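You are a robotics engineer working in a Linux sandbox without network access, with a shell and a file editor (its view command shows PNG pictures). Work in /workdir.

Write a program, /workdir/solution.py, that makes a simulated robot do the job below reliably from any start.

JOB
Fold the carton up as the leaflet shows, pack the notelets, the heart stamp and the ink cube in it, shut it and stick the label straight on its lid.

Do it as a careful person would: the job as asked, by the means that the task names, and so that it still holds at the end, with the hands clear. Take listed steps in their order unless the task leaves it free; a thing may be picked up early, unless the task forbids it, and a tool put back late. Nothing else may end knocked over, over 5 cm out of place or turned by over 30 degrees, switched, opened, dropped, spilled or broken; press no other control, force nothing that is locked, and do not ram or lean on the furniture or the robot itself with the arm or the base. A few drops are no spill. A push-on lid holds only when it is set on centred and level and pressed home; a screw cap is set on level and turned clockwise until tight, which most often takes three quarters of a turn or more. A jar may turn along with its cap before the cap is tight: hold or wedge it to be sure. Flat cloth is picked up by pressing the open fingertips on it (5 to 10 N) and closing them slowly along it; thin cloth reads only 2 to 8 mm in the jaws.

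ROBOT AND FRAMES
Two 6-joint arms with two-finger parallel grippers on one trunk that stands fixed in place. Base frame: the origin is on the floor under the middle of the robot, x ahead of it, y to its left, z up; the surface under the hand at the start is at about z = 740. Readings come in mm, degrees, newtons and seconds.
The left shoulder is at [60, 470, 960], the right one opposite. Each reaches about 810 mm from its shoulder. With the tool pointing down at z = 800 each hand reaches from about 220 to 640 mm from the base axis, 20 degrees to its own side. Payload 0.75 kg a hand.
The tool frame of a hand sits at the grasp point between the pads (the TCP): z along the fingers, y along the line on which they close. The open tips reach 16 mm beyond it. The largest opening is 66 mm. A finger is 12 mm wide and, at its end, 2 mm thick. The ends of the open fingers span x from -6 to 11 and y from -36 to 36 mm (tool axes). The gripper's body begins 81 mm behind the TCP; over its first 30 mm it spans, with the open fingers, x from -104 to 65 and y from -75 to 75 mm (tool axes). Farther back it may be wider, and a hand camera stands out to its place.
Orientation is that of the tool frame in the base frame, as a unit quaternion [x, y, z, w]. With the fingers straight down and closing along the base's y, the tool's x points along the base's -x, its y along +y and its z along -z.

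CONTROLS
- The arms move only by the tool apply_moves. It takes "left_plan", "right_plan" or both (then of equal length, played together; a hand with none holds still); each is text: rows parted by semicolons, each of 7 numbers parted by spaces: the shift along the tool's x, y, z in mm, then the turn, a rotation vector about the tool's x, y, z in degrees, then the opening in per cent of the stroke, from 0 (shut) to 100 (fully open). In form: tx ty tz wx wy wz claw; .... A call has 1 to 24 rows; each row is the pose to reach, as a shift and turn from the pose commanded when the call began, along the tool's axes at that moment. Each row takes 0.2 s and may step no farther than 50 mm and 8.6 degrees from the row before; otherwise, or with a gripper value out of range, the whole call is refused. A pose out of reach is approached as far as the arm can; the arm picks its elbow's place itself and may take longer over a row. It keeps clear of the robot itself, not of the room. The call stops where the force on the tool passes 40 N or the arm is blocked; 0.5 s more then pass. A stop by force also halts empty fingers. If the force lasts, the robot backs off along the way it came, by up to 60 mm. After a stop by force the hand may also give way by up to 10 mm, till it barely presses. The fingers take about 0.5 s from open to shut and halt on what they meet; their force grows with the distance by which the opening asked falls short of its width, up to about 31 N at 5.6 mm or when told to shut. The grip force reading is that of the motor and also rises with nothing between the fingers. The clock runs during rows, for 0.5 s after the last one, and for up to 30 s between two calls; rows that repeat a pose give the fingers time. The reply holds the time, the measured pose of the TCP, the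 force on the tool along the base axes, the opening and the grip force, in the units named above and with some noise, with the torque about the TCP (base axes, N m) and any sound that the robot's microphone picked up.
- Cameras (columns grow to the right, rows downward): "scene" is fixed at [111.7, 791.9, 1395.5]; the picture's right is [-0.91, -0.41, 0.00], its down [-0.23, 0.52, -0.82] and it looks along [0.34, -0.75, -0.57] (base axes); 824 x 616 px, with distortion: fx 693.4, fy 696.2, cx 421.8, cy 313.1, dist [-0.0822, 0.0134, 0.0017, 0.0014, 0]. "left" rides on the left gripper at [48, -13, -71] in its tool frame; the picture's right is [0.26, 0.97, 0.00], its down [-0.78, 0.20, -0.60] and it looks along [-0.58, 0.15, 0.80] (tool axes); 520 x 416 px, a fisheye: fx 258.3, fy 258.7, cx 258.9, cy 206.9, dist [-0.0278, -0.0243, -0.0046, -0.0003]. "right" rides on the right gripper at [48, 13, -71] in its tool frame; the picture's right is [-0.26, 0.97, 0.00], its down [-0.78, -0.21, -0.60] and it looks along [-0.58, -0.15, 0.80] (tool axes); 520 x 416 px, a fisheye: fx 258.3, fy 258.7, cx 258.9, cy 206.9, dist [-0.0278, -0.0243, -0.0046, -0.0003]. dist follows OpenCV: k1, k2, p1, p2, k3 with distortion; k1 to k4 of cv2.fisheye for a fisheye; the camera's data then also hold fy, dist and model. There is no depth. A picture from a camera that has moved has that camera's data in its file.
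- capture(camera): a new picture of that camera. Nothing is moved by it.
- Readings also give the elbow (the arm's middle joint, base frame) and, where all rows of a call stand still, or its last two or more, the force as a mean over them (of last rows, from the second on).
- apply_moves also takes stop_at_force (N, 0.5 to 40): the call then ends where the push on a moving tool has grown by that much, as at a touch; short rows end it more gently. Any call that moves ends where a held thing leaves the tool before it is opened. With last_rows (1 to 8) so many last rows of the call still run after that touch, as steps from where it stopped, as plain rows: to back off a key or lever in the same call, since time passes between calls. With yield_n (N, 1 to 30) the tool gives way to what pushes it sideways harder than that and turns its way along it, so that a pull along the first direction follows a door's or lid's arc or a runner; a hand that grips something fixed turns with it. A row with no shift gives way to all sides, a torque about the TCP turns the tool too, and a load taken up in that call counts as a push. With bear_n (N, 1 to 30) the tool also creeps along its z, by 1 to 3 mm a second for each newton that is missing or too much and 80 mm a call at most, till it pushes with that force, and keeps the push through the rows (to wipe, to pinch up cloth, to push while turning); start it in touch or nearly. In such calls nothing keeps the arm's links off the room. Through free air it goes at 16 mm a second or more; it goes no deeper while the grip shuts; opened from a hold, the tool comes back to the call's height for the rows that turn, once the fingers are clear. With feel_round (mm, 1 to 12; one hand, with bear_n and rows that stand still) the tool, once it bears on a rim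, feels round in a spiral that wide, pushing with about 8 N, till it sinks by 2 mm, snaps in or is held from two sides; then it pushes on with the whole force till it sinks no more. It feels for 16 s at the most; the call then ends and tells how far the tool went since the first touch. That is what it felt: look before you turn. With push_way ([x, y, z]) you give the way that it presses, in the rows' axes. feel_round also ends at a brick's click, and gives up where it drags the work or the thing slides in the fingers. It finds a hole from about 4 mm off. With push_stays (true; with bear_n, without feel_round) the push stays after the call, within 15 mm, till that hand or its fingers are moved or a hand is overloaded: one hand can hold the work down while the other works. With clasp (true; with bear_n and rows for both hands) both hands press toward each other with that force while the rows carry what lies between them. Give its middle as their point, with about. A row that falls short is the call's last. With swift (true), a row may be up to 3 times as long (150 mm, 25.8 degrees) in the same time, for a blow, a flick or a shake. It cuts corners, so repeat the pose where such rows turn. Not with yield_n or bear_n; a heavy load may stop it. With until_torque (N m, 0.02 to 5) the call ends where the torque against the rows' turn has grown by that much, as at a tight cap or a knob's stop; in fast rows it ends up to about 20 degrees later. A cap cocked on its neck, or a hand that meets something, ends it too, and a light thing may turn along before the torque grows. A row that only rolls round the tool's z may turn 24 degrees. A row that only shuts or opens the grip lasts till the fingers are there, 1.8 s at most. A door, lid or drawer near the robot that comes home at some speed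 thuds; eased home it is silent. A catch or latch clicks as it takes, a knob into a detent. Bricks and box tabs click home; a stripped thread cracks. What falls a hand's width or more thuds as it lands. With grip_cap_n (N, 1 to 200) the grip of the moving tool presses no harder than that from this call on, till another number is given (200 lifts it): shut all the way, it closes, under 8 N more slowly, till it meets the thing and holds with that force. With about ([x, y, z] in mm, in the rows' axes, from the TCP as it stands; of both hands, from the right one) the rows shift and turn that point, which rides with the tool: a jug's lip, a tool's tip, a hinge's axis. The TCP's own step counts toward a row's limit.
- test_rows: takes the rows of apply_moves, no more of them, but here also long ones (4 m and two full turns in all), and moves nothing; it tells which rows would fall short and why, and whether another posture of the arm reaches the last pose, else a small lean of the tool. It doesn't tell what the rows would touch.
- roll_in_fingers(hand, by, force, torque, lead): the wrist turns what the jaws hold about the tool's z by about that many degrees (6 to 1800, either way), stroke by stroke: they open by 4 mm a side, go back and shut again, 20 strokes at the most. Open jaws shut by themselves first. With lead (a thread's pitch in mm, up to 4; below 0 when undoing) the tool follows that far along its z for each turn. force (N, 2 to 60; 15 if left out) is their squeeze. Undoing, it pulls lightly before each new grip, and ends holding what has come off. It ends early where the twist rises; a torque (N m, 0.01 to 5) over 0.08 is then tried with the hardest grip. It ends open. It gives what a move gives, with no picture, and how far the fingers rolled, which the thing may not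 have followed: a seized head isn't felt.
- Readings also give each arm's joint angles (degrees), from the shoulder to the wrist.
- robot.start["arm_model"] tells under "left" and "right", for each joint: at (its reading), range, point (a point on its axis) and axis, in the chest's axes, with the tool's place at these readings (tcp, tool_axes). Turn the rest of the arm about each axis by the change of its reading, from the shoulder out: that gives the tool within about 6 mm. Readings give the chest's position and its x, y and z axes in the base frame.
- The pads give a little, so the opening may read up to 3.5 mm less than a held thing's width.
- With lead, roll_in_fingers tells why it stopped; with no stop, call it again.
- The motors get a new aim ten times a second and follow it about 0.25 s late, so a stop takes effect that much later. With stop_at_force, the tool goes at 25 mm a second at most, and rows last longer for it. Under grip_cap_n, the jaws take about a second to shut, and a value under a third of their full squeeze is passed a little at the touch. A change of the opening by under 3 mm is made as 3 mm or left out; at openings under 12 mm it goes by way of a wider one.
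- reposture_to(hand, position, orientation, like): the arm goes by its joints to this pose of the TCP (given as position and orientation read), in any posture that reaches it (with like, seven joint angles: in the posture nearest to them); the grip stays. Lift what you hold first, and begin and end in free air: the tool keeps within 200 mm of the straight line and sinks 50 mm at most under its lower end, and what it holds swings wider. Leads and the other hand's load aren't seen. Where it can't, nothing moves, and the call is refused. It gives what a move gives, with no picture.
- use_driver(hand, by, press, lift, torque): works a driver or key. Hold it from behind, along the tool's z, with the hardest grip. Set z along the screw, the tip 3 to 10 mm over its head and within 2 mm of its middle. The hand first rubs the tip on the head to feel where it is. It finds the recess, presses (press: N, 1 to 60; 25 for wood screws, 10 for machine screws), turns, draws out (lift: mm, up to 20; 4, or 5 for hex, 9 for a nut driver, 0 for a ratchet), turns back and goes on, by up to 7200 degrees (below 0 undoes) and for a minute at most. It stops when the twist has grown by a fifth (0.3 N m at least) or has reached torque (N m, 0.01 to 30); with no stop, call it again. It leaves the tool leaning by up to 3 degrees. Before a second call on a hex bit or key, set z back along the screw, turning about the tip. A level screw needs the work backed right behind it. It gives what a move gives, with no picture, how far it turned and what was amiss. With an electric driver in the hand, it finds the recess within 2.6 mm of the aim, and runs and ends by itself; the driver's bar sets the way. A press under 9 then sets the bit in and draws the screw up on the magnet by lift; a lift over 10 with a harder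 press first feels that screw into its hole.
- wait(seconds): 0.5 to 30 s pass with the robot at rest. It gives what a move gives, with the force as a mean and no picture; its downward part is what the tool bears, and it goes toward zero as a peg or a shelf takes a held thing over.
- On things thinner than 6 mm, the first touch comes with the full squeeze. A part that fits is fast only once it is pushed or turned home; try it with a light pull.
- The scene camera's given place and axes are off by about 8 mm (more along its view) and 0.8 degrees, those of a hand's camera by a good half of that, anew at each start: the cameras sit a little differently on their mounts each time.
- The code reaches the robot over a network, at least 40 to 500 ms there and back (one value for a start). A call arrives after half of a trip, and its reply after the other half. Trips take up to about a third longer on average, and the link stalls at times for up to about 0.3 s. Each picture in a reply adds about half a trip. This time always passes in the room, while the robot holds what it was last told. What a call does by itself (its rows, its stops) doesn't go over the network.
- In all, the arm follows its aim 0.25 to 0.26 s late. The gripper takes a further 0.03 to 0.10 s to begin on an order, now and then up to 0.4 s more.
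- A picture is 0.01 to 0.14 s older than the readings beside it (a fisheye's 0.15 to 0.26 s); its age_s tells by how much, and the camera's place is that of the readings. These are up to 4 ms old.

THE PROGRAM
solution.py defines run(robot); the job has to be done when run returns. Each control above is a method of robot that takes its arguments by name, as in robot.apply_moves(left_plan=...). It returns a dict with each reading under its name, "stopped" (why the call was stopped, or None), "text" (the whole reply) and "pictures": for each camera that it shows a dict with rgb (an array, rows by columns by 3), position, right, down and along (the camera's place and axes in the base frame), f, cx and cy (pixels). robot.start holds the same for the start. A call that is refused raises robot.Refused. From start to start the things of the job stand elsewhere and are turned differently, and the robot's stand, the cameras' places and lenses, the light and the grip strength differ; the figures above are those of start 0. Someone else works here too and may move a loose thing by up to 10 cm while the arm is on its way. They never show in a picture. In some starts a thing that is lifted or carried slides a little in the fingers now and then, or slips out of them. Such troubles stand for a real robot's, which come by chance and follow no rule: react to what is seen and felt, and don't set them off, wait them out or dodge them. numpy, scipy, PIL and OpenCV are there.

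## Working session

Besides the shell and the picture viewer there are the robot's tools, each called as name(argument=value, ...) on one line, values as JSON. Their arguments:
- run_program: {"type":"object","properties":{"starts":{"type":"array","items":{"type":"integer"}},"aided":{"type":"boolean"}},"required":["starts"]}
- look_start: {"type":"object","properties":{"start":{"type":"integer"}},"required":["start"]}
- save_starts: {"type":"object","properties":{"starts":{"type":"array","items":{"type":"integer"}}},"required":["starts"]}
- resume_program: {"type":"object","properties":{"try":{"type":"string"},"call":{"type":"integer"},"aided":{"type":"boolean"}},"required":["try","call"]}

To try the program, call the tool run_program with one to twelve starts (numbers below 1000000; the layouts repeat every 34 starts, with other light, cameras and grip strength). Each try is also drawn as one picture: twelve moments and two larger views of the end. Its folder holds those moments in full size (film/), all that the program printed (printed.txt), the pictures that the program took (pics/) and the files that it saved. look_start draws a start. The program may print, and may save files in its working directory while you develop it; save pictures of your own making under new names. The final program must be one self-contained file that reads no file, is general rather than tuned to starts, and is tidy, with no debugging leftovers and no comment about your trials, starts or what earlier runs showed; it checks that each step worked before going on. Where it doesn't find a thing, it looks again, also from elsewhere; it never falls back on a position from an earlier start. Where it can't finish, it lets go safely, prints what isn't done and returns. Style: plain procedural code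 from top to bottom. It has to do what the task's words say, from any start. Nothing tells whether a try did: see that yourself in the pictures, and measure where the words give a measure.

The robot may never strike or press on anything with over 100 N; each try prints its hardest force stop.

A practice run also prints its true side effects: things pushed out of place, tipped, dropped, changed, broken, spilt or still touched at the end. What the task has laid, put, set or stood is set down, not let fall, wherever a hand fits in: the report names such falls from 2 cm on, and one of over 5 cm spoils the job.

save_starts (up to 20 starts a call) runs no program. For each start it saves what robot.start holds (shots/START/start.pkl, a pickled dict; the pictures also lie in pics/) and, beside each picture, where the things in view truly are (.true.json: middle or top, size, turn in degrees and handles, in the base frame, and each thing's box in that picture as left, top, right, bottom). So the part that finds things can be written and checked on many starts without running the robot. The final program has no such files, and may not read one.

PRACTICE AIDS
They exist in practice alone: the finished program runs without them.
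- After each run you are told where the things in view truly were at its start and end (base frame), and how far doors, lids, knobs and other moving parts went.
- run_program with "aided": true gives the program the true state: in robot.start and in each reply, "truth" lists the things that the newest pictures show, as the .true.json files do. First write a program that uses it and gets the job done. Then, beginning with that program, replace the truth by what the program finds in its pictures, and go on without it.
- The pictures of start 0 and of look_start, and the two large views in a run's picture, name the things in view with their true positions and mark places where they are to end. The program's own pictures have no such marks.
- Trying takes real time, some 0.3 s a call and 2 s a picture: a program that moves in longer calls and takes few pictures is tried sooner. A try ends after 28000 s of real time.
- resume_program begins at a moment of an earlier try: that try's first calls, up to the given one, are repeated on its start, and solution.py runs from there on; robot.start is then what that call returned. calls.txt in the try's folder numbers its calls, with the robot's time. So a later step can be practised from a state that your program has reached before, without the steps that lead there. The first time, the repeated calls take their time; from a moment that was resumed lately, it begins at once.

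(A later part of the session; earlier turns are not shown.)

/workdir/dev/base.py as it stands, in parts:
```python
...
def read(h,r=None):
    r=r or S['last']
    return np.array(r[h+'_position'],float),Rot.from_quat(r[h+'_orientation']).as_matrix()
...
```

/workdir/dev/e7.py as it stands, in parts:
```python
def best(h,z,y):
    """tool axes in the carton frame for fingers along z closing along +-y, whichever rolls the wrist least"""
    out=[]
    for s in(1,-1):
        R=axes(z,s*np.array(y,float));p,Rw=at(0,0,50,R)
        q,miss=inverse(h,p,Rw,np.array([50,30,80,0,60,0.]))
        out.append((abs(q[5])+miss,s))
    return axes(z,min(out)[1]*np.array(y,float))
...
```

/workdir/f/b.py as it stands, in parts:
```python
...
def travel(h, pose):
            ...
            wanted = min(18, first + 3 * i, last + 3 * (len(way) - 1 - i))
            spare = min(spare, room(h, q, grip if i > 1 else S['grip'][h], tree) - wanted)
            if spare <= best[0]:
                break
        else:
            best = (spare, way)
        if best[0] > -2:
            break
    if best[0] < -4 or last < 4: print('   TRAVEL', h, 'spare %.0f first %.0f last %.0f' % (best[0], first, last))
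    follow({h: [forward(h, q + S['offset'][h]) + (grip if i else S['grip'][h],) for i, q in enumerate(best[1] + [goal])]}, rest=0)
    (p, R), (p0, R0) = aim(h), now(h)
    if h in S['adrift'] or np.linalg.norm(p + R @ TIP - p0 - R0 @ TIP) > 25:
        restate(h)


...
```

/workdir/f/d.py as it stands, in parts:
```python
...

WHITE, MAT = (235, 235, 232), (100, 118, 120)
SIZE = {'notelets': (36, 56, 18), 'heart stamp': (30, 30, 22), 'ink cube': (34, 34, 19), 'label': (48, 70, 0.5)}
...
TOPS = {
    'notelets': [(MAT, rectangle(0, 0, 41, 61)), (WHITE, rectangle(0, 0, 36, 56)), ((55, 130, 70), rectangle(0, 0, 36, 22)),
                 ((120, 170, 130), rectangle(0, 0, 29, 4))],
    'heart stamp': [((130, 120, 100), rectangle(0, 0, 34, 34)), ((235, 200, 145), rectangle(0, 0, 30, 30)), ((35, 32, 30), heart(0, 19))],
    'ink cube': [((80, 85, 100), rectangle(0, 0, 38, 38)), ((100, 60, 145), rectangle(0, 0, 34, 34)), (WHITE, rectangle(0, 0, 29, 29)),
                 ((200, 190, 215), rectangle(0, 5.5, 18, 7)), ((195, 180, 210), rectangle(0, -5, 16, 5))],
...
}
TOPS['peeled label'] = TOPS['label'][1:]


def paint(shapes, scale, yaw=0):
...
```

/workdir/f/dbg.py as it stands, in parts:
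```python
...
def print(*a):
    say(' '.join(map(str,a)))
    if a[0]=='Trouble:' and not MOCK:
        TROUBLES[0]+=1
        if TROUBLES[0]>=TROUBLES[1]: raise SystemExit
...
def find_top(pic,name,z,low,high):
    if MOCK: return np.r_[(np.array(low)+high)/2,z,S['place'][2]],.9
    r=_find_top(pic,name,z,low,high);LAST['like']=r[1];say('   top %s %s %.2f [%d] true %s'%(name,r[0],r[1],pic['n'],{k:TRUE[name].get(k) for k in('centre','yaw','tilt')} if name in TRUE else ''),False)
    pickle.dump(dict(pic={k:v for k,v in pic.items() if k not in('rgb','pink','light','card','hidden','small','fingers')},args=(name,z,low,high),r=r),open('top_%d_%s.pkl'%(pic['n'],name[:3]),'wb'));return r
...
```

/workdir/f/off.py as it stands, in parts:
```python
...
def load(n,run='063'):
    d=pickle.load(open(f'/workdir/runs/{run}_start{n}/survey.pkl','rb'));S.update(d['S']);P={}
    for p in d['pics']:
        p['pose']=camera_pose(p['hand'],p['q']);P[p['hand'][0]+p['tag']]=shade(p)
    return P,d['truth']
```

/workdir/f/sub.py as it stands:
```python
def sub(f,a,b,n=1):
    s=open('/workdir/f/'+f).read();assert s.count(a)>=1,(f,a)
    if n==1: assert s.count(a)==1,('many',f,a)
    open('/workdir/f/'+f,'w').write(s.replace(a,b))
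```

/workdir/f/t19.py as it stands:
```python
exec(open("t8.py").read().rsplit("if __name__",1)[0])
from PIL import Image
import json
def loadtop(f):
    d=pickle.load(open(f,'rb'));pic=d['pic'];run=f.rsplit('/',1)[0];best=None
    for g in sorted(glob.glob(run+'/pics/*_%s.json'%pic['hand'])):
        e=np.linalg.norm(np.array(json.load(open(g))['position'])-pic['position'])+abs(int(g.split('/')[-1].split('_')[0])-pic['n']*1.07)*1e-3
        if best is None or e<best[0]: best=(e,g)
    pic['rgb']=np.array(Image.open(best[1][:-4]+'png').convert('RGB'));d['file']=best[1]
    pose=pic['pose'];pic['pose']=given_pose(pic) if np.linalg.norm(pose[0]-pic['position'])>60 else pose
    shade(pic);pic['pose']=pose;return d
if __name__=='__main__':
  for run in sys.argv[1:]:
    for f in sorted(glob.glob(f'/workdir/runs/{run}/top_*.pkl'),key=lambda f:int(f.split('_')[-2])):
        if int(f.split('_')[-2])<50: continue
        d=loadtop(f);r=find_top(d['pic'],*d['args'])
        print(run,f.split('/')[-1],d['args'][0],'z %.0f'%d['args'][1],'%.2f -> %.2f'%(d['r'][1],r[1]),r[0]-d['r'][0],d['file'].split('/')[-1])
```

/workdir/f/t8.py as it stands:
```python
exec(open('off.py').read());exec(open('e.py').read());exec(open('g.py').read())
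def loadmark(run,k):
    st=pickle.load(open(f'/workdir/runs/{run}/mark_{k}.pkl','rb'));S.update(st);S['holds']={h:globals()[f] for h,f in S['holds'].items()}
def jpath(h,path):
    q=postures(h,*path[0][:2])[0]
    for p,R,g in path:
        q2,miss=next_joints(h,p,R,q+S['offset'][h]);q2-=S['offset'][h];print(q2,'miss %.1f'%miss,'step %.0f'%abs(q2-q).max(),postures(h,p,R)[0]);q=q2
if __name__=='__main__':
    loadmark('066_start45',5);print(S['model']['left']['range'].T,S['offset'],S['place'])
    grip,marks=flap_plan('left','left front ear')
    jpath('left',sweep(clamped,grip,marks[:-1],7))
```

```bash
cd /workdir/runs; grep -n "#19\|#20\|Trouble" 077_start116/loud.txt; /workdir/f/lg 077_start116 715 765 | grep -v "visit, travel" | cut -c1-200
```

```text
58:#19 shut_lid call 703 t 1428
62:Trouble: the lid does not stay shut
64:#20 stick_label call 806 t 1644
 715 drag, drag, release l-81. -46.9 70.2 e-1.3 0.9 -3. w36.4 g0 f 7. -10. -3. li=91 li=-35
 718 l q0.85 365 -54 -100 e-1.7 -2.1 -0.4 li -37/-35
 720 prepare, touch, travel l-73.8 -26.2 105. e-1. -0.5 -1.2 w40.0 g0 f 1. -2. 4. li=91 li=-35 tu=57
 722 r q0.88 366 -55 -100 e-1.4 -2.6 -0.3 li -38/-35
 723 prepare, touch, go l-74.1 -12.1 42.7 e-1.1 -0.1 -0.3 w40.0 g0 f-3. 8. 4. li=91 li=-35
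 724 prepare, touch, go l-73.9 -12. 35. e-0.9 0. -0. w40.0 g0 f-3. 8. 3. li=91 li=-35
 725 prepare, touch, go l-72.3 -11.2 35.5 e0.7 0.8 0.5 w5.8 g20 f-1. 3. 2. li=92 li=-35
 726 prepare, touch, press l-72.3 -11.2 35.3 e-0. 0. -0.2 w5.8 g20 f 1. -2. 3. li=92 li=-35
 728 r q0.89 366 -55 -100 e-1.1 -1.9 0.2 li -37/-35
 729 shut_lid, travel l-72.5 -11.6 35.3 e-0. 0. -0.2 w5.8 g20 f 2. -2. 3. li=92 tu=57 li=-35
 730 shut_lid, go l-72.4 -11.5 35.3 e 0. 0. -0.2 w5.8 g20 f 1. -1. 4. r14.2 77.2 97.8 e-0.8 -0.9 3.1 w65.9 g0 f2. 2. 3. li=92 li=-35 tu=57
 731 shut_lid l-66.8 -18. 35.1 e 5.7 -6.5 -0.4 w6.5 g22 f-2. -1. 6. r 26.4 38.5 130.1 e11.4 24. 0.2 w50.0 g16 f -8. -11. 2. tu=89 li=92 li=-27
 732 shut_lid, fold_under l-66. -18.9 35.1 e 6.5 -7.4 -0.4 w6.1 g22 f-4. 0. 7. r 26.7 36.5 118.2 e11.7 20.7 0. w40.7 g28 f14. 4. 2. tu=118 li=92 li=-27
 width for 124: 38.1 now 40.7
 width for 128: 36.0 now 40.7
 733 shut_lid, fold_under l-66.4 -18.6 35. e 6.1 -7.1 -0.5 w5.8 g21 f-2. -1. 6. r 23.4 33.5 116.7 e 8.4 14.9 1.5 w39.2 g30 f11. 3. 2. tu=123 li=92 li=-21
 width for 124: 38.5 now 39.2
 width for 128: 36.5 now 39.2
 734 shut_lid, fold_under l-66.4 -18.6 35. e 6.1 -7.1 -0.5 w5.8 g21 f-3. -0. 5. r 23.4 33.3 116.7 e 8.4 14.7 1.5 w39.2 g30 f11. 4. 1. tu=123 li=92 li=-21
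 width for 124: 38.4 now 39.2
 width for 128: 36.5 now 39.2
 735 shut_lid, fold_under l-66.5 -18.7 35. e 6. -7.1 -0.5 w5.8 g21 f-3. 0. 6. r 23.3 33.1 116.8 e 8.3 14.5 1.6 w39.2 g29 f9. 4. 1. tu=122 li=92 li=-21
 width for 120: 40.3 now 39.2
 736 shut_lid, fold_under l-66.5 -18.7 35. e 6. -7.1 -0.5 w5.8 g21 f-3. -1. 6. r 23.4 32.8 116.9 e 8.4 14.2 1.7 w39.2 g30 f 7. 2. -1. tu=122 li=92 li=-21
 737 shut_lid, release, press l-66.5 -18.7 35. e 0. -0.1 -0. w5.8 g21 f 1. -3. -1. r 23.4 32.7 117. e 8.4 14.1 1.8 w39.2 g30 f 7. 1. -1. tu=122 li=92 li=-21
 738 shut_lid, release l-101.9 -42.4 71.3 e 0.2 0.9 -1.4 w36.0 g0 f 4. -9. -4. r 14.4 16.9 117.4 e-0.6 -1.7 2.3 w39.2 g20 f 1. 1. -0. tu=124 li=-23 li=92
 740 shut_lid r 15.8 3.6 105. e 0.8 25.7 41.7 w34.6 g1 f-4. -4. -2. tu=134 li=-7
 NOTE 740 stopped stopped in row 3 (right hand): the held thing left the tool; the commanded pose is now the measured one
 741 shut_lid, restate r 15.9 3.7 105. e 0.9 25.7 41.7 w34.6 g1 f-3. -3. -2. tu=134 li=-7
 742 shut_lid, restate r 16.2 4.2 103.8 e 1.2 26.3 40.5 w34.2 g1 f 8. 9. -2. tu=134 li=-7
 743 shut_lid r 15.3 -20.3 63.9 e0.3 1.8 0.7 w34.9 g2 f1. 0. 5. li=38 tu=119
 744 shut_lid r 17.8 -41.8 67.6 e 2.8 1.1 -2.1 w58.0 g0 f 3. 5. -3. li=6 tu=79
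 745 shut_lid r 16.6 -41.9 54. e1.6 3.6 2.5 w58.3 g1 f 2. -2. 16. li=10 tu=84
 746 shut_lid, wait r 15.8 -42.6 54.1 e0.8 3. 2.6 w58.3 g1 f 0. 0. 15. li=9 tu=84
 747 shut_lid, press r 15.3 -42.4 54.7 e-0.5 0.2 0.6 w58.0 g0 f2. 3. 0. li=8 tu=84
 748 shut_lid r 13.5 -41.7 114.5 e-1.8 0.7 -0.2 w58.0 g0 f-0. -1. -4. tu=79 li=6
 754 r q0.75 310 -44 -101 e-2.2 -2.9 0.7 li -1/1 tu 90/79 ro 97/89
Trouble: the lid does not stay shut
 755 back_off, press r147.7 32.3 132.8 e-2.6 1.1 2.6 w65.9 g0 f-3. -3. 1. tu=79
 756 back_off r147.4 32.4 132.9 e-2.9 1.3 2.7 w65.9 g0 f-2. -3. 0. tu=79
 757 back_off, go r147. 32.5 132.8 e-3.3 1.3 2.6 w65.9 g0 f-2. -3. -0. tu=79
 758 back_off, press r146.5 32.3 132.9 e-0.4 -0.1 0.1 w65.9 g0 f-0. 1. -1. tu=79
 759 back_off r146.3 32.4 133.6 e-0.2 0.1 0.7 w65.9 g0 f-2. -2. -3. tu=79
 760 back_off, go tu=79
 763 l q0.80 308 -44 -102 e-3.6 -2.8 -0.2 li -2/nan tu 88/79 lbe 82/89
 drag 308. -44. -102. -> 368. -56. -100. l:wall cost 1
 765 drag, touch, travel l-37.4 -47.2 106.1 e 1. -1.3 -0.3 w32.8 g0 f 1. -3. 3. tu=79 li=92
```

```bash
cd /workdir/runs/077_start116; ls pics | grep png | awk -F_ '$1>=775 && $1<=815' | tr '\n' ' '; sed -n '778,800p' calls.txt | cut -c1-120; grep -n "wing\|#1[345]" loud.txt; grep " 7[23][0-9] " log.txt | grep -o "^ *[0-9]* \| [lr]w=[0-9]*" | tr -d '\n'
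```

```text
779_left.png 783_right.png 789_right.png 813_right.png 778 1578.9 s capture
779 1582.7 s apply_moves
780 1587.6 s apply_moves
781 1589.0 s wait
782 1589.3 s capture
783 1591.0 s apply_moves
784 1592.3 s apply_moves
785 1595.2 s apply_moves
786 1596.8 s apply_moves
787 1598.2 s wait
788 1598.5 s capture
789 1601.5 s apply_moves
790 1603.3 s apply_moves
791 1606.7 s apply_moves
792 1609.5 s apply_moves
793 1611.5 s apply_moves
794 1612.7 s apply_moves
795 1613.8 s apply_moves
796 1616.5 s apply_moves
797 1621.9 s apply_moves
798 1625.5 s apply_moves
799 1628.5 s apply_moves
800 1631.0 s apply_moves
40:#13 fold_flap right wing call 516 t 1049
42:#14 fold_flap left wing call 564 t 1152
44:#15 fold_flap tuck call 608 t 1243
   720  lw=84   721  lw=84   723  lw=84   724  lw=84   725  lw=84   726  lw=84   727  lw=84   729  lw=84 rw=84   730  rw=84 lw=84   731  rw=84 lw=84   732  rw=84 lw=84   733  rw=84 lw=84   734  rw=84 lw=84   735  rw=84 lw=84   736  rw=84 lw=84   737  rw=84 lw=84   738  rw=84 lw=84   739  rw=84 lw=84
```

```bash
cd /workdir/runs; for r in 077_start1*; do echo "$r $(grep -A3 '#19' $r/loud.txt | grep drag | tail -1)"; grep "\['shut_lid'\]" $r/log.txt | head -1 | sed "s/[][']//g; s/  */ /g" | cut -c1-250; done; grep -n "^ *78[0-9] \|^ *79[0-9] " 077_start116/log.txt | grep shut_lid | head -3|  sed "s/[][']//g; s/  */ /g" | cut -c1-250
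```

```text
077_start105    drag [ 358.  -39. -100.] -> [ 368.  -56. -100.] l:wall cost 3
 664 shut_lid l-76.8 -11.7 34.1 e-0.2 -0.2 -0.1 w5.9 g18 f 1. -3. 4. r 14.4 16. 130.4 e-0.6 1.4 0.6 w48.1 g0 f-12. -9. 2. lt=92 lfe=89 tu=62 li=89 lo=90 lbe=89 li=13 lw=84 rw=84 fr=90
077_start106    drag [370.   4. -71.] -> [332. 120. -71.] l:lid cost 5
 659 shut_lid l-16. 17.1 129.2 e-1. 2.6 -0.7 w48.0 g0 f-15. 12. 1. r74.4 -9.5 36.1 e 0.2 0.1 -0.2 w5.8 g22 f1. 1. 4. rt=88 rfe=89 tu=65 ri=92 ro=90 li=10 rbe=89 rw=82 lw=84 fr=90
077_start107    drag [393.   4. -71.] -> [392.  24. -71.] l:side cost 4
 783 shut_lid l-15.7 17.6 128.6 e-0.7 3. -1.3 w47.6 g0 f-13. 9. 1. r 72.2 -11.9 38.5 e 0.2 -0.2 -0.1 w5.6 g21 f2. 1. 5. rt=88 tu=62 ri=92 ro=90 li=13 rw=84 lw=84 fr=90 ba=91 lt=88
077_start109    drag [378.  13. -70.] -> [344.  72. -70.] l:lid cost 5
 672 shut_lid l-15.4 17.3 128.7 e-0.4 2.8 -1.2 w48.1 g1 f-14. 10. 1. r 74. -10.8 38.9 e 0.5 -0.3 -0.4 w5.9 g19 f1. 1. 3. rt=88 tu=64 ri=92 ro=90 rw=84 li=12 rbe=89 lw=84 fr=90 ba=91
077_start110    drag [355.  16. -71.] -> [332. 152. -71.] l:lid cost 5
 710 shut_lid l-15.9 17.1 128.7 e-0.9 2.6 -1.1 w47.8 g1 f-14. 10. 0. r 75.3 -11.5 38.1 e0.3 0.2 0. w5.8 g20 f1. 2. 3. rt=89 rfe=89 tu=65 ri=91 ro=90 li=11 rw=84 rbe=89 lw=84 fr=90
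077_start111    drag [402. -12. -71.] -> [ 368.  -56. -100.] l:wall cost 4
 677 shut_lid l-74.5 -12.3 35. e-0.1 -0.2 -0.1 w5.8 g20 f-0. -2. 3. r 15.7 16.5 130.8 e0.7 2. 0.9 w47.9 g0 f-12. -9. 1. lt=89 lfe=89 tu=61 li=91 lo=90 li=12 lbe=89 lw=84 rw=83 fr=90
077_start116    drag [ 365.  -11. -100.] -> [ 368.  -56. -100.] l:wall cost 4
 731 shut_lid l-66.8 -18. 35.1 e 5.7 -6.5 -0.4 w6.5 g22 f-2. -1. 6. r 26.4 38.5 130.1 e11.4 24. 0.2 w50.0 g16 f -8. -11. 2. tu=89 lt=88 lfe=89 li=92 lo=90 lbe=89 li=-27 rw=84 fr=90 lw=84
077_start117 
 789 shut_lid l-15.7 20. 129.1 e-0.7 5.5 -0.8 w48.3 g0 f-3. 4. 2. r74.6 -8.7 36.9 e 0.8 0.3 -0.1 w6.0 g18 f 0. -0. 3. rt=89 tu=77 rfe=89 ri=91 ro=90 li=4 rbe=89 rw=84 lw=84 fr=90
077_start120    drag [355.  11. -68.] -> [368.  24. -68.] l:lid cost 4
 667 shut_lid l-16.6 17.5 129.7 e-1.6 2.9 -0.2 w48.0 g0 f-10. 9. 1. r 72.4 -12.8 36.5 e 0.1 -0.3 -0.1 w5.8 g20 f1. 0. 2. rt=88 rfe=89 tu=64 ri=92 ro=90 li=12 rw=84 rbe=89 lw=83 fr=90
077_start121    drag [357. -14. -89.] -> [ 368.  -56. -100.] l:wall cost 4
 784 shut_lid l-74.9 -12.7 35. e 0.4 -0.5 -0.1 w5.9 g20 f 0. -2. 6. r 15.1 15.5 130.4 e0.1 0.9 0.6 w48.1 g0 f-12. -9. 1. lt=90 lfe=89 tu=66 li=91 lo=90 li=8 lbe=89 lw=84 rw=84 fr=90
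077_start122    drag [ 381.   -3. -102.] -> [ 368.  -40. -102.] r:side cost 4
 718 shut_lid l-75. -10.3 35.6 e 0. -0.4 -0.5 w5.8 g18 f 0. -1. 5. r 15. 17.1 133.7 e-0. 2.6 3.8 w47.9 g0 f-13. -9. 1. lt=89 lfe=89 tu=66 li=91 lo=90 lbe=89 li=11 lw=84 rw=84 fr=90
077_start124 
 873 shut_lid l-17.2 18.4 128.3 e-2.2 3.9 -1.6 w48.0 g0 f-13. 11. 1. r72.2 -9.8 39. e 0.7 -0.5 0.1 w5.7 g19 f-1. -0. 4. rt=90 tu=63 ri=91 ro=90 li=11 rw=78 rbe=89 lw=84 fr=90 ba=92
851: 789 shut_lid, travel l-72.3 -12.2 34.6 e 0.1 0.1 -0.1 w5.8 g20 f 1. -4. 6. lt=88 lfe=89 li=92 lo=90 lbe=89 tu=79 lw=84 fr=89 ba=89
852: 790 shut_lid, go l-72.4 -12.1 34.6 e 0. 0.2 -0.1 w5.8 g20 f 1. -2. 5. r 13. 42.9 113.8 e-2. -2.5 3.3 w65.9 g1 f1. 2. 4. lt=88 lfe=89 tu=134 li=92 lo=90 li=8 lbe=89 lw=84 rw=84 fr=89
853: 791 shut_lid l-72.5 -12.1 34.6 e-0.1 0.2 -0.1 w5.8 g21 f0. 3. 3. r 15.8 16.7 131. e0.8 2.1 1.1 w47.9 g0 f-12. -7. 1. lt=88 lfe=89 tu=79 li=92 lo=90 li=12 lbe=89 lw=84 rw=84 fr=89
```

```bash
cd /workdir/runs; grep -n "#3\|#4\|Trouble\|drag" 077_start124/loud.txt | head -14; /workdir/f/lg 077_start124 192 216 | grep -v "visit, travel" | cut -c1-200; grep -h "Trouble" 077_start*/loud.txt | sort | uniq -c
```

```text
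5:   drag [ 244. -100. -100.] -> [ 332. -136. -100.] r:floor_across cost 11
6:   drag [ 320. -127. -101.] -> [ 332. -152.  -80.] l:outer r:outer cost 6
8:   drag [ 340. -148.  -79.] -> [ 380. -168.  -60.] l:outer r:outer cost 4
9:#3 set_back_wall call 168 t 345
10:   drag [ 388. -163.  -60.] -> [ 380. -120. -100.] l:outer r:outer cost 5
13:Trouble: stopped in row 6 (right hand): the force on the tool passed its limit at 41 N (the readings are from after the stop); the commanded pose is now the measured one
15:Trouble: the carton has been moved
16:   drag [ 290.  -72. -131.] -> [ 368.  -56. -131.] r:floor cost 0
17:   drag [ 359.  -59. -132.] -> [ 380. -120. -100.] l:outer r:outer cost 6
18:#4 set_front_wall call 284 t 535
19:   drag [ 379. -109. -103.] -> [ 428.  -72. -110.] l:outer r:outer cost 3
21:   drag [ 425.  -71. -109.] -> [ 428.  -24. -109.] r:wall cost 6
23:   drag [ 425.  -22. -108.] -> [ 368.  -56. -130.] l:wall cost 1
24:   drag [ 368.  -52. -129.] -> [296. -88. -90.] l:wall cost 12
 193 r q0.83 378 -123 -97 e-2.2 -2.2 0. 
 194 prepare, touch, go l-143.3 -1.1 14.4 e-0.3 -1.1 2.4 w66.0 g0 f-6. 8. 3. fr=71 ba=50
 195 prepare, touch, go l-142.6 0.5 6. e0.4 0.5 2. w66.0 g0 f-6. 6. 3. fr=71 ba=50
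 196 prepare, touch, press l-145.4 -2.3 2.2 e-2.7 -2.9 -3.8 w66.0 g0 f 2. -2. 15. fr=71 ba=50
 198 r q0.87 378 -123 -97 e-2.5 -2.2 -0.6 ba 52/50 li -2/nan lbe 2/1 rbe 10/nan
 199 set_back_wall, clamp, travel l-145.1 -1.8 2.2 e-2.8 -2.9 -3.8 w66.0 g0 f 1. -3. 15. r 88.5 127.4 97.6 e 3.1 -1. -3.1 w45.9 g0 f-5. -1. 3. rbe=11
 200 set_back_wall, clamp, go l-145.1 -1.8 2.2 e-2.8 -2.9 -3.8 w66.0 g0 f 2. -3. 17. r 48.4 107.1 74.4 e 0.4 0.6 -0.8 w45.9 g0 f2. 0. 3. rbe=11 ba=50
 201 set_back_wall, clamp, go l-145.1 -1.8 2.2 e-2.8 -2.9 -3.8 w66.0 g0 f 2. -3. 16. r 48.7 106.8 73.5 e 0.7 0.3 -1.7 w0.9 g32 f-2. -1. 4. rbe=11 ba=49
 202 set_back_wall l-145.3 -2. 2.1 e-3. -3.1 -3.9 w66.0 g0 f 1. -3. 17. r51.3 48. 96.3 e 3.3 2. -0.4 w0.9 g31 f 7. 1. -5. li=6 rbe=11
 203 set_back_wall, press l-145.2 -2. 2.1 e-2.9 -3.1 -3.9 w66.0 g0 f 2. -3. 16. r50.7 46.7 94.9 e-0.6 -1.3 -1.4 w0.9 g31 f0. 3. 1. li=6 rbe=11
 204 set_back_wall l-145.2 -2. 2.1 e-2.9 -3.1 -3.9 w66.0 g0 f 3. -2. 17. r50.9 25.9 93.1 e2.9 8.6 5.4 w0.9 g31 f7. 3. 6. li=-12 rbe=10
 205 set_back_wall l-145.6 -1.4 2.2 e-3.3 -2.5 -3.8 w66.0 g0 f-1. 1. 4. r51. 18.2 86.5 e 3. 18.3 20.2 w0.9 g31 f-1. -1. -2. li=-31
 NOTE 205 stopped stopped in row 6 (right hand): the force on the tool passed its limit at 41 N (the readings are from after the stop); the commanded pose is now the me
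Trouble: stopped in row 6 (right hand): the force on the tool passed its limit at 41 N (the readings are from after the stop); the commanded pose is now the measured one
 206 back_off, press l-145.7 -1.2 2.3 e-0.1 0.2 0.1 w66.0 g0 f-0. 1. 2. r51.3 18.6 87.1 e0.3 0.3 0.6 w0.9 g31 f-2. -0. 0. li=-29
 207 back_off l-145.6 -1.1 2.4 e0. 0.3 0.2 w66.0 g0 f 2. -1. 2. r51.6 19.9 87.7 e0.3 1.4 0.6 w21.0 g0 f 1. -0. -5. li=-15 rbe=6 ba=107
 208 back_off, go l-145.3 -1.4 2.5 e 0.3 -0. 0.3 w66.0 g0 f 2. -2. 0. r 76.4 21.1 128.3 e-1.2 4. 3.1 w21.0 g0 f 7. 3. -6. li=-12 rbe=10
 209 back_off, release, press l-144.6 -1.7 2.6 e 0.7 -0.3 0.1 w66.0 g0 f-2. 3. 0. r 76.8 20.7 128.4 e-0.7 3.7 3.2 w21.0 g0 f 6. 4. -4. li=-12 rbe=10
 210 back_off, release l-145.1 -2.5 58.8 e-0.5 -0.9 -3.8 w66.0 g0 f 2. -0. -5. r 77. 20.5 128.4 e-0.5 3.4 3.2 w21.0 g0 f 5. 3. -5. li=-14 rbe=10
 214 l q0.95 322 -99 -116 e-2.8 -1.9 -0.3 ba 70/73 li -10/-14 lbe 2/-0 rbe 11/10
      1 Trouble: stopped in row 6 (right hand): the force on the tool passed its limit at 41 N (the readings are from after the stop); the commanded pose is now the measured one
      1 Trouble: the carton has been moved
      4 Trouble: the label is not seen on the lid
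      1 Trouble: the lid does not stay shut
```

```bash
cd /workdir/runs; for r in 077_start1{05,07,09,10,11,16,17,20,21,22,24}; do echo $r; grep "\['set_back_wall'\]" $r/log.txt | sed -n '2,4p' | sed "s/[][']//g; s/  */ /g" | sed -E 's/ [lr]-?14[0-9][^g]*g0 f[-0-9. ]*//; s/ ([lr][fb]e|fr|[lr][wtio])=[-0-9]*//g; s/set_back_wall//' | cut -c1-120; done; grep "\['set_back_wall'\]" 077_start124/log.txt | sed -n '5,8p' | sed "s/[][']//g; s/  */ /g" | cut -c50-200
```

```text
077_start105
 155 r49.9 23. 88.2 e1.9 5.7 0.5 w1.1 g30 f8. 6. 2. ba=110
 156 r48.8 0.7 65.7 e 0.8 0.7 -0.6 w0.7 g30 f-2. -3. 21.
 157 r49.2 -1.7 60.4 e 1.2 -1.7 -5.9 w0.7 g29 f-2. -1. 18.
077_start107
 229 r50.5 29.4 93.8 e 2.5 12.1 6.1 w0.8 g33 f8. 2. 8. ba=104
 230 r50.3 5.1 69.5 e2.3 5.1 3.2 w0.8 g33 f-4. -7. 26.
 231 r50.6 1.1 62.7 e 2.6 1.1 -3.6 w0.8 g34 f-1. 0. 20.
077_start109
 229  l-50.7 25.4 90.2 e-2.7 8.1 2.5 w0.8 g33 f 8. -5. 3.li=-17
 230  l-49.9 2.5 67.3 e-1.9 2.5 1. w0.8 g33 f-1. 2. 19.rbe=-12
 231  l-50. -0.5 61.7 e-2. -0.5 -4.5 w0.8 g33 f-0. 0. 18.rbe=-30
077_start110
 230  l-48.8 25. 92.1 e-0.8 7.7 4.3 w1.2 g24 f 8. -6. 3.lw=-8 ba=108
 231  l-48.4 1.9 68.4 e-0.4 1.9 2.1 w1.2 g24 f-4. 5. 22.lw=-7
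 232  l-48.3 -1.6 61.8 e-0.3 -1.6 -4.5 w0.9 g24 f-0. -0. 21.lw=-8
077_start111
 152 r48.9 22.7 90.9 e0.9 5.4 3.2 w1.0 g32 f8. 5. 4.
 153 r48.7 2.3 68.8 e0.7 2.3 2.5 w0.7 g33 f-0. -2. 22.
 154 r49. -0.2 61.5 e 1. -0.1 -4.8 w1.0 g33 f-2. -2. 22.
077_start116
 163 r51.1 24.8 91.8 e3.1 7.5 4.1 w0.7 g33 f10. 3. 3. ba=108
 164 r50.4 1.8 67.7 e2.4 1.9 1.5 w1.1 g33 f-5. -6. 22.
 165 r50.6 -1.7 61.3 e 2.6 -1.7 -5. w0.7 g33 f-3. -2. 21.
077_start117
 210  l-47.3 23.7 95.1 e0.7 6.4 7.3 w1.0 g33 f 7. -5. 7.lw=-5
 211  l-47.8 0.3 70.3 e0.2 0.3 4. w0.9 g33 f-5. 4. 23.lw=-5
 212  l-48. -2.8 65.2 e-0. -2.8 -1.1 w0.8 g33 f-3. -2. 20.lw=-5
077_start120
 208  l-50.8 25. 90.7 e-2.8 7.7 3. w0.9 g33 f 8. -6. 4.ro=-4 ba=110
 209  l-49.8 0.9 67.1 e-1.8 0.9 0.9 w0.8 g33 f-5. 4. 19.rbe=-13
 210  l-50. -1.9 61.5 e-2. -1.9 -4.8 w0.8 g32 f-3. 0. 19.li=-66
077_start121
 229 r50.5 25.1 92.6 e2.5 7.8 4.9 w0.8 g33 f8. 5. 4.
 230 r49.8 1.2 67.9 e1.8 1.2 1.6 w0.8 g33 f-4. -6. 22.
 231 r50.1 -1.7 62.7 e 2.1 -1.7 -3.6 w0.8 g34 f-4. -2. 22.
077_start122
 135 r48. 24.7 89.6 e0. 7.4 1.9 w1.0 g30 f8. 3. 3. ba=111
 136  l-143.9 -2.2 3.2 e-6.3 -1.6 -1.5 w65.7 g1 f 1. -2. 20. r48.3 1.6 65.8 e 0.3 1.7 -0.5 w0.9 g31 f-2. -1. 23.
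 137 r48.5 0.1 61.3 e 0.5 0.2 -4.9 w0.9 g30 f-4. -1. 20.
077_start124
 204 r50.9 25.9 93.1 e2.9 8.6 5.4 w0.9 g31 f7. 3. 6.
 205 r51. 18.2 86.5 e 3. 18.3 20.2 w0.9 g31 f-1. -1. -2.
 272 r49.3 47.1 95.7 e 1.3 1.1 -1. w0.9 g31 f 7. 3. -6. ba=86
 w66.0 g0 f 1. -1. 16. r48.7 20.8 90.3 e0.7 3.5 2.6 w0.9 g31 f3. 2. 6. li=-23 rbe=10
4 w66.0 g0 f 1. -1. 18. r50. 0.2 66.8 e2. 0.2 0.5 w0.9 g31 f-4. -4. 22. li=-62 lbe=-15 rbe=-16
3 w66.0 g0 f 1. -0. 19. r50. -3. 62.2 e 2. -3. -4.1 w0.9 g31 f-4. -1. 19. li=-67 lbe=-36 rbe=-37 rfe=7
3 w66.0 g0 f-0. -0. 20. r50.1 -5.1 57.9 e 2.1 -5.1 -8.4 w0.9 g31 f-1. 4. 9. rbe=-63 li=-72 lbe=-63 rfe=7
```

```bash
cd /workdir/runs; grep -h "   slid" */log.txt | sed 's/.*) //' | awk '{gsub(/[][]/,""); if ($1*$1+$2*$2>9) print}' | tr '\n' ';'; echo; grep -h "   slid" */log.txt | wc -l; grep -l "slipped\|has been moved\|not where it was" */log.txt; grep -h "NOTE.*heard" */log.txt | sed 's/.*heard//' | sort | uniq -c; ls -d 0[67]* | wc -l; grep -il "someone\|slip" */printed.txt | head
```

```text
 2.9  1.1 -0.  0.75;4.1 1.6 0.  0.73; 3.1  1.2 -0.  0.68;
48
076_start79/log.txt
076_start81/log.txt
076_start94/log.txt
077_start124/log.txt
     34  click
54
```

```bash
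cd /workdir/f; mkdir -p old/v077; cp ?.py dbg.py old/v077/; cat > /tmp/ed.py <<'EOF'
import sys; sys.path.insert(0,'/workdir/f')
from sub import sub
sub('b.py', """    if best[0] < -4 or last < 4: print('   TRAVEL', h, 'spare %.0f first %.0f last %.0f' % (best[0], first, last))\n""", "")
sub('d.py', """TOPS['peeled label'] = TOPS['label'][1:]
""", """TOPS['peeled label'] = TOPS['label'][1:]
TOPS.update({'packed ' + name: [(PINK, TOPS[name][0][1])] + TOPS[name][1:] for name in SIZE if name != 'label'})
""")
sub('d.py', "WHITE, MAT = (235, 235, 232), (100, 118, 120)", "WHITE, MAT, PINK = (235, 235, 232), (100, 118, 120), (175, 105, 125)")
EOF
python3 /tmp/ed.py; cat > t20.py <<'EOF'
exec(open("t19.py").read().rsplit("if __name__",1)[0])
for run in sorted(glob.glob('/workdir/runs/077*')):
    out=[]
    for f in sorted(glob.glob(f'{run}/top_*.pkl'),key=lambda f:int(f.split('_')[-2])):
        a=pickle.load(open(f,'rb'))['args']
        if a[0] in SIZE and a[0]!='label' and abs(a[1]-741.5-SIZE[a[0]][2])<.1:
            d=loadtop(f);r=find_top(d['pic'],'packed '+a[0],*a[1:]);out.append('%s %.2f>%.2f %.0f'%(a[0][:3],d['r'][1],r[1],np.linalg.norm((r[0]-d['r'][0])[:2])))
            # the same search where the thing is not
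            others=[find_top(d['pic'],'packed '+n,741.5+SIZE[n][2],a[2],a[3]) for n in ('ink cube','heart stamp')] if a[0]=='notelets' else []
            out+=['(%.2f)'%o[1] for o in others]
    print(run[-3:],' '.join(out))
EOF
python3 t20.py
```

```text
105 not 0.92>0.90 0 (0.36) (0.64) ink 0.74>0.77 0 hea 0.92>0.90 0
106 not 0.84>0.85 0 (0.37) (0.61) ink 0.78>0.81 0 hea 0.91>0.90 0
107 not 0.87>0.91 0 (0.32) (0.61) ink 0.67>0.75 0 hea 0.92>0.90 0
109 not 0.91>0.92 0 (0.39) (0.63) ink 0.79>0.82 0 hea 0.92>0.89 0
110 not 0.84>0.89 0 (0.27) (0.69) ink 0.68>0.74 0 hea 0.94>0.92 0
111 not 0.91>0.93 0 (0.38) (0.55) ink 0.83>0.85 0 hea 0.89>0.88 0
116 not 0.88>0.87 0 (0.37) (0.61) hea 0.87>0.88 0 ink 0.88>0.81 0
117 not 0.89>0.91 0 (0.33) (0.62) ink 0.82>0.86 0 hea 0.89>0.88 0
120 not 0.91>0.94 0 (0.33) (0.60) ink 0.83>0.85 0 hea 0.93>0.92 0
121 not 0.87>0.87 0 (0.33) (0.65) hea 0.91>0.92 0 ink 0.83>0.78 0
122 not 0.82>0.86 0 (0.34) (0.66) hea 0.91>0.93 0 ink 0.85>0.79 0
124 not 0.90>0.93 0 (0.34) (0.58) ink 0.72>0.78 0 hea 0.92>0.90 0
```

```bash
cd /workdir/runs; for n in notelets "heart stamp" "ink cube" label; do echo "$n: $(grep -h "  spot $n" 07[4-7]*/log.txt | sed "s/.*spot $n //" | cut -c1-4 | sort -n | head -8 | tr '\n' ' ') | no: $(grep -h "  no $n" 07[4-7]*/log.txt | sed "s/.*no $n //" | cut -c1-4 | sort -rn | head -14 | tr '\n' ' ')"; done; cd ../f; cat > t21.py <<'EOF'
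exec(open("t19.py").read().rsplit("if __name__",1)[0])
# false likeness: search the whole table in pictures taken after everything is packed
worst={}
for run in sorted(glob.glob('/workdir/runs/077*')):
    for f in sorted(glob.glob(f'{run}/top_*.pkl'),key=lambda f:int(f.split('_')[-2])):
        if f.endswith('pee.pkl') and pickle.load(open(f,'rb'))['args'][1]>100 or f.endswith('lab.pkl'):
            d=loadtop(f)
            for n in ('notelets','heart stamp','ink cube'):
                r=find_top(d['pic'],n,746+SIZE[n][2],(150,-750),(850,700))
                if int(f.split('_')[-2])>100: worst.setdefault(n,[]).append(round(r[1],2))
for n in worst: print(n,sorted(worst[n])[::-1][:12])
EOF
time python3 t21.py
```

```text
notelets: 0.89 0.89 0.89 0.90 0.91 0.91 0.92 0.92  | no: 
heart stamp: 0.84 0.84 0.87 0.87 0.87 0.90 0.91 0.91  | no: 
ink cube: 0.75 0.75 0.76 0.76 0.80 0.81 0.81 0.81  | no: 0.46 0.46 
label: 0.79 0.79 0.79 0.81 0.81 0.81 0.82 0.82  | no: 0.72 0.71 0.69 0.66 0.65 0.63 0.61 0.55 0.55 0.44 0.39 
notelets [np.float64(0.65), np.float64(0.63), np.float64(0.62), np.float64(0.62), np.float64(0.61), np.float64(0.61), np.float64(0.57), np.float64(0.57), np.float64(0.56), np.float64(0.55), np.float64(0.54), np.float64(0.52)]
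heart stamp [np.float64(0.76), np.float64(0.76), np.float64(0.74), np.float64(0.73), np.float64(0.73), np.float64(0.72), np.float64(0.72), np.float64(0.72), np.float64(0.72), np.float64(0.72), np.float64(0.72), np.float64(0.72)]
ink cube [np.float64(0.54), np.float64(0.54), np.float64(0.53), np.float64(0.53), np.float64(0.51), np.float64(0.5), np.float64(0.5), np.float64(0.5), np.float64(0.5), np.float64(0.5), np.float64(0.5), np.float64(0.49)]
real	3m25.139s
user	3m19.286s
sys	0m2.576s
```

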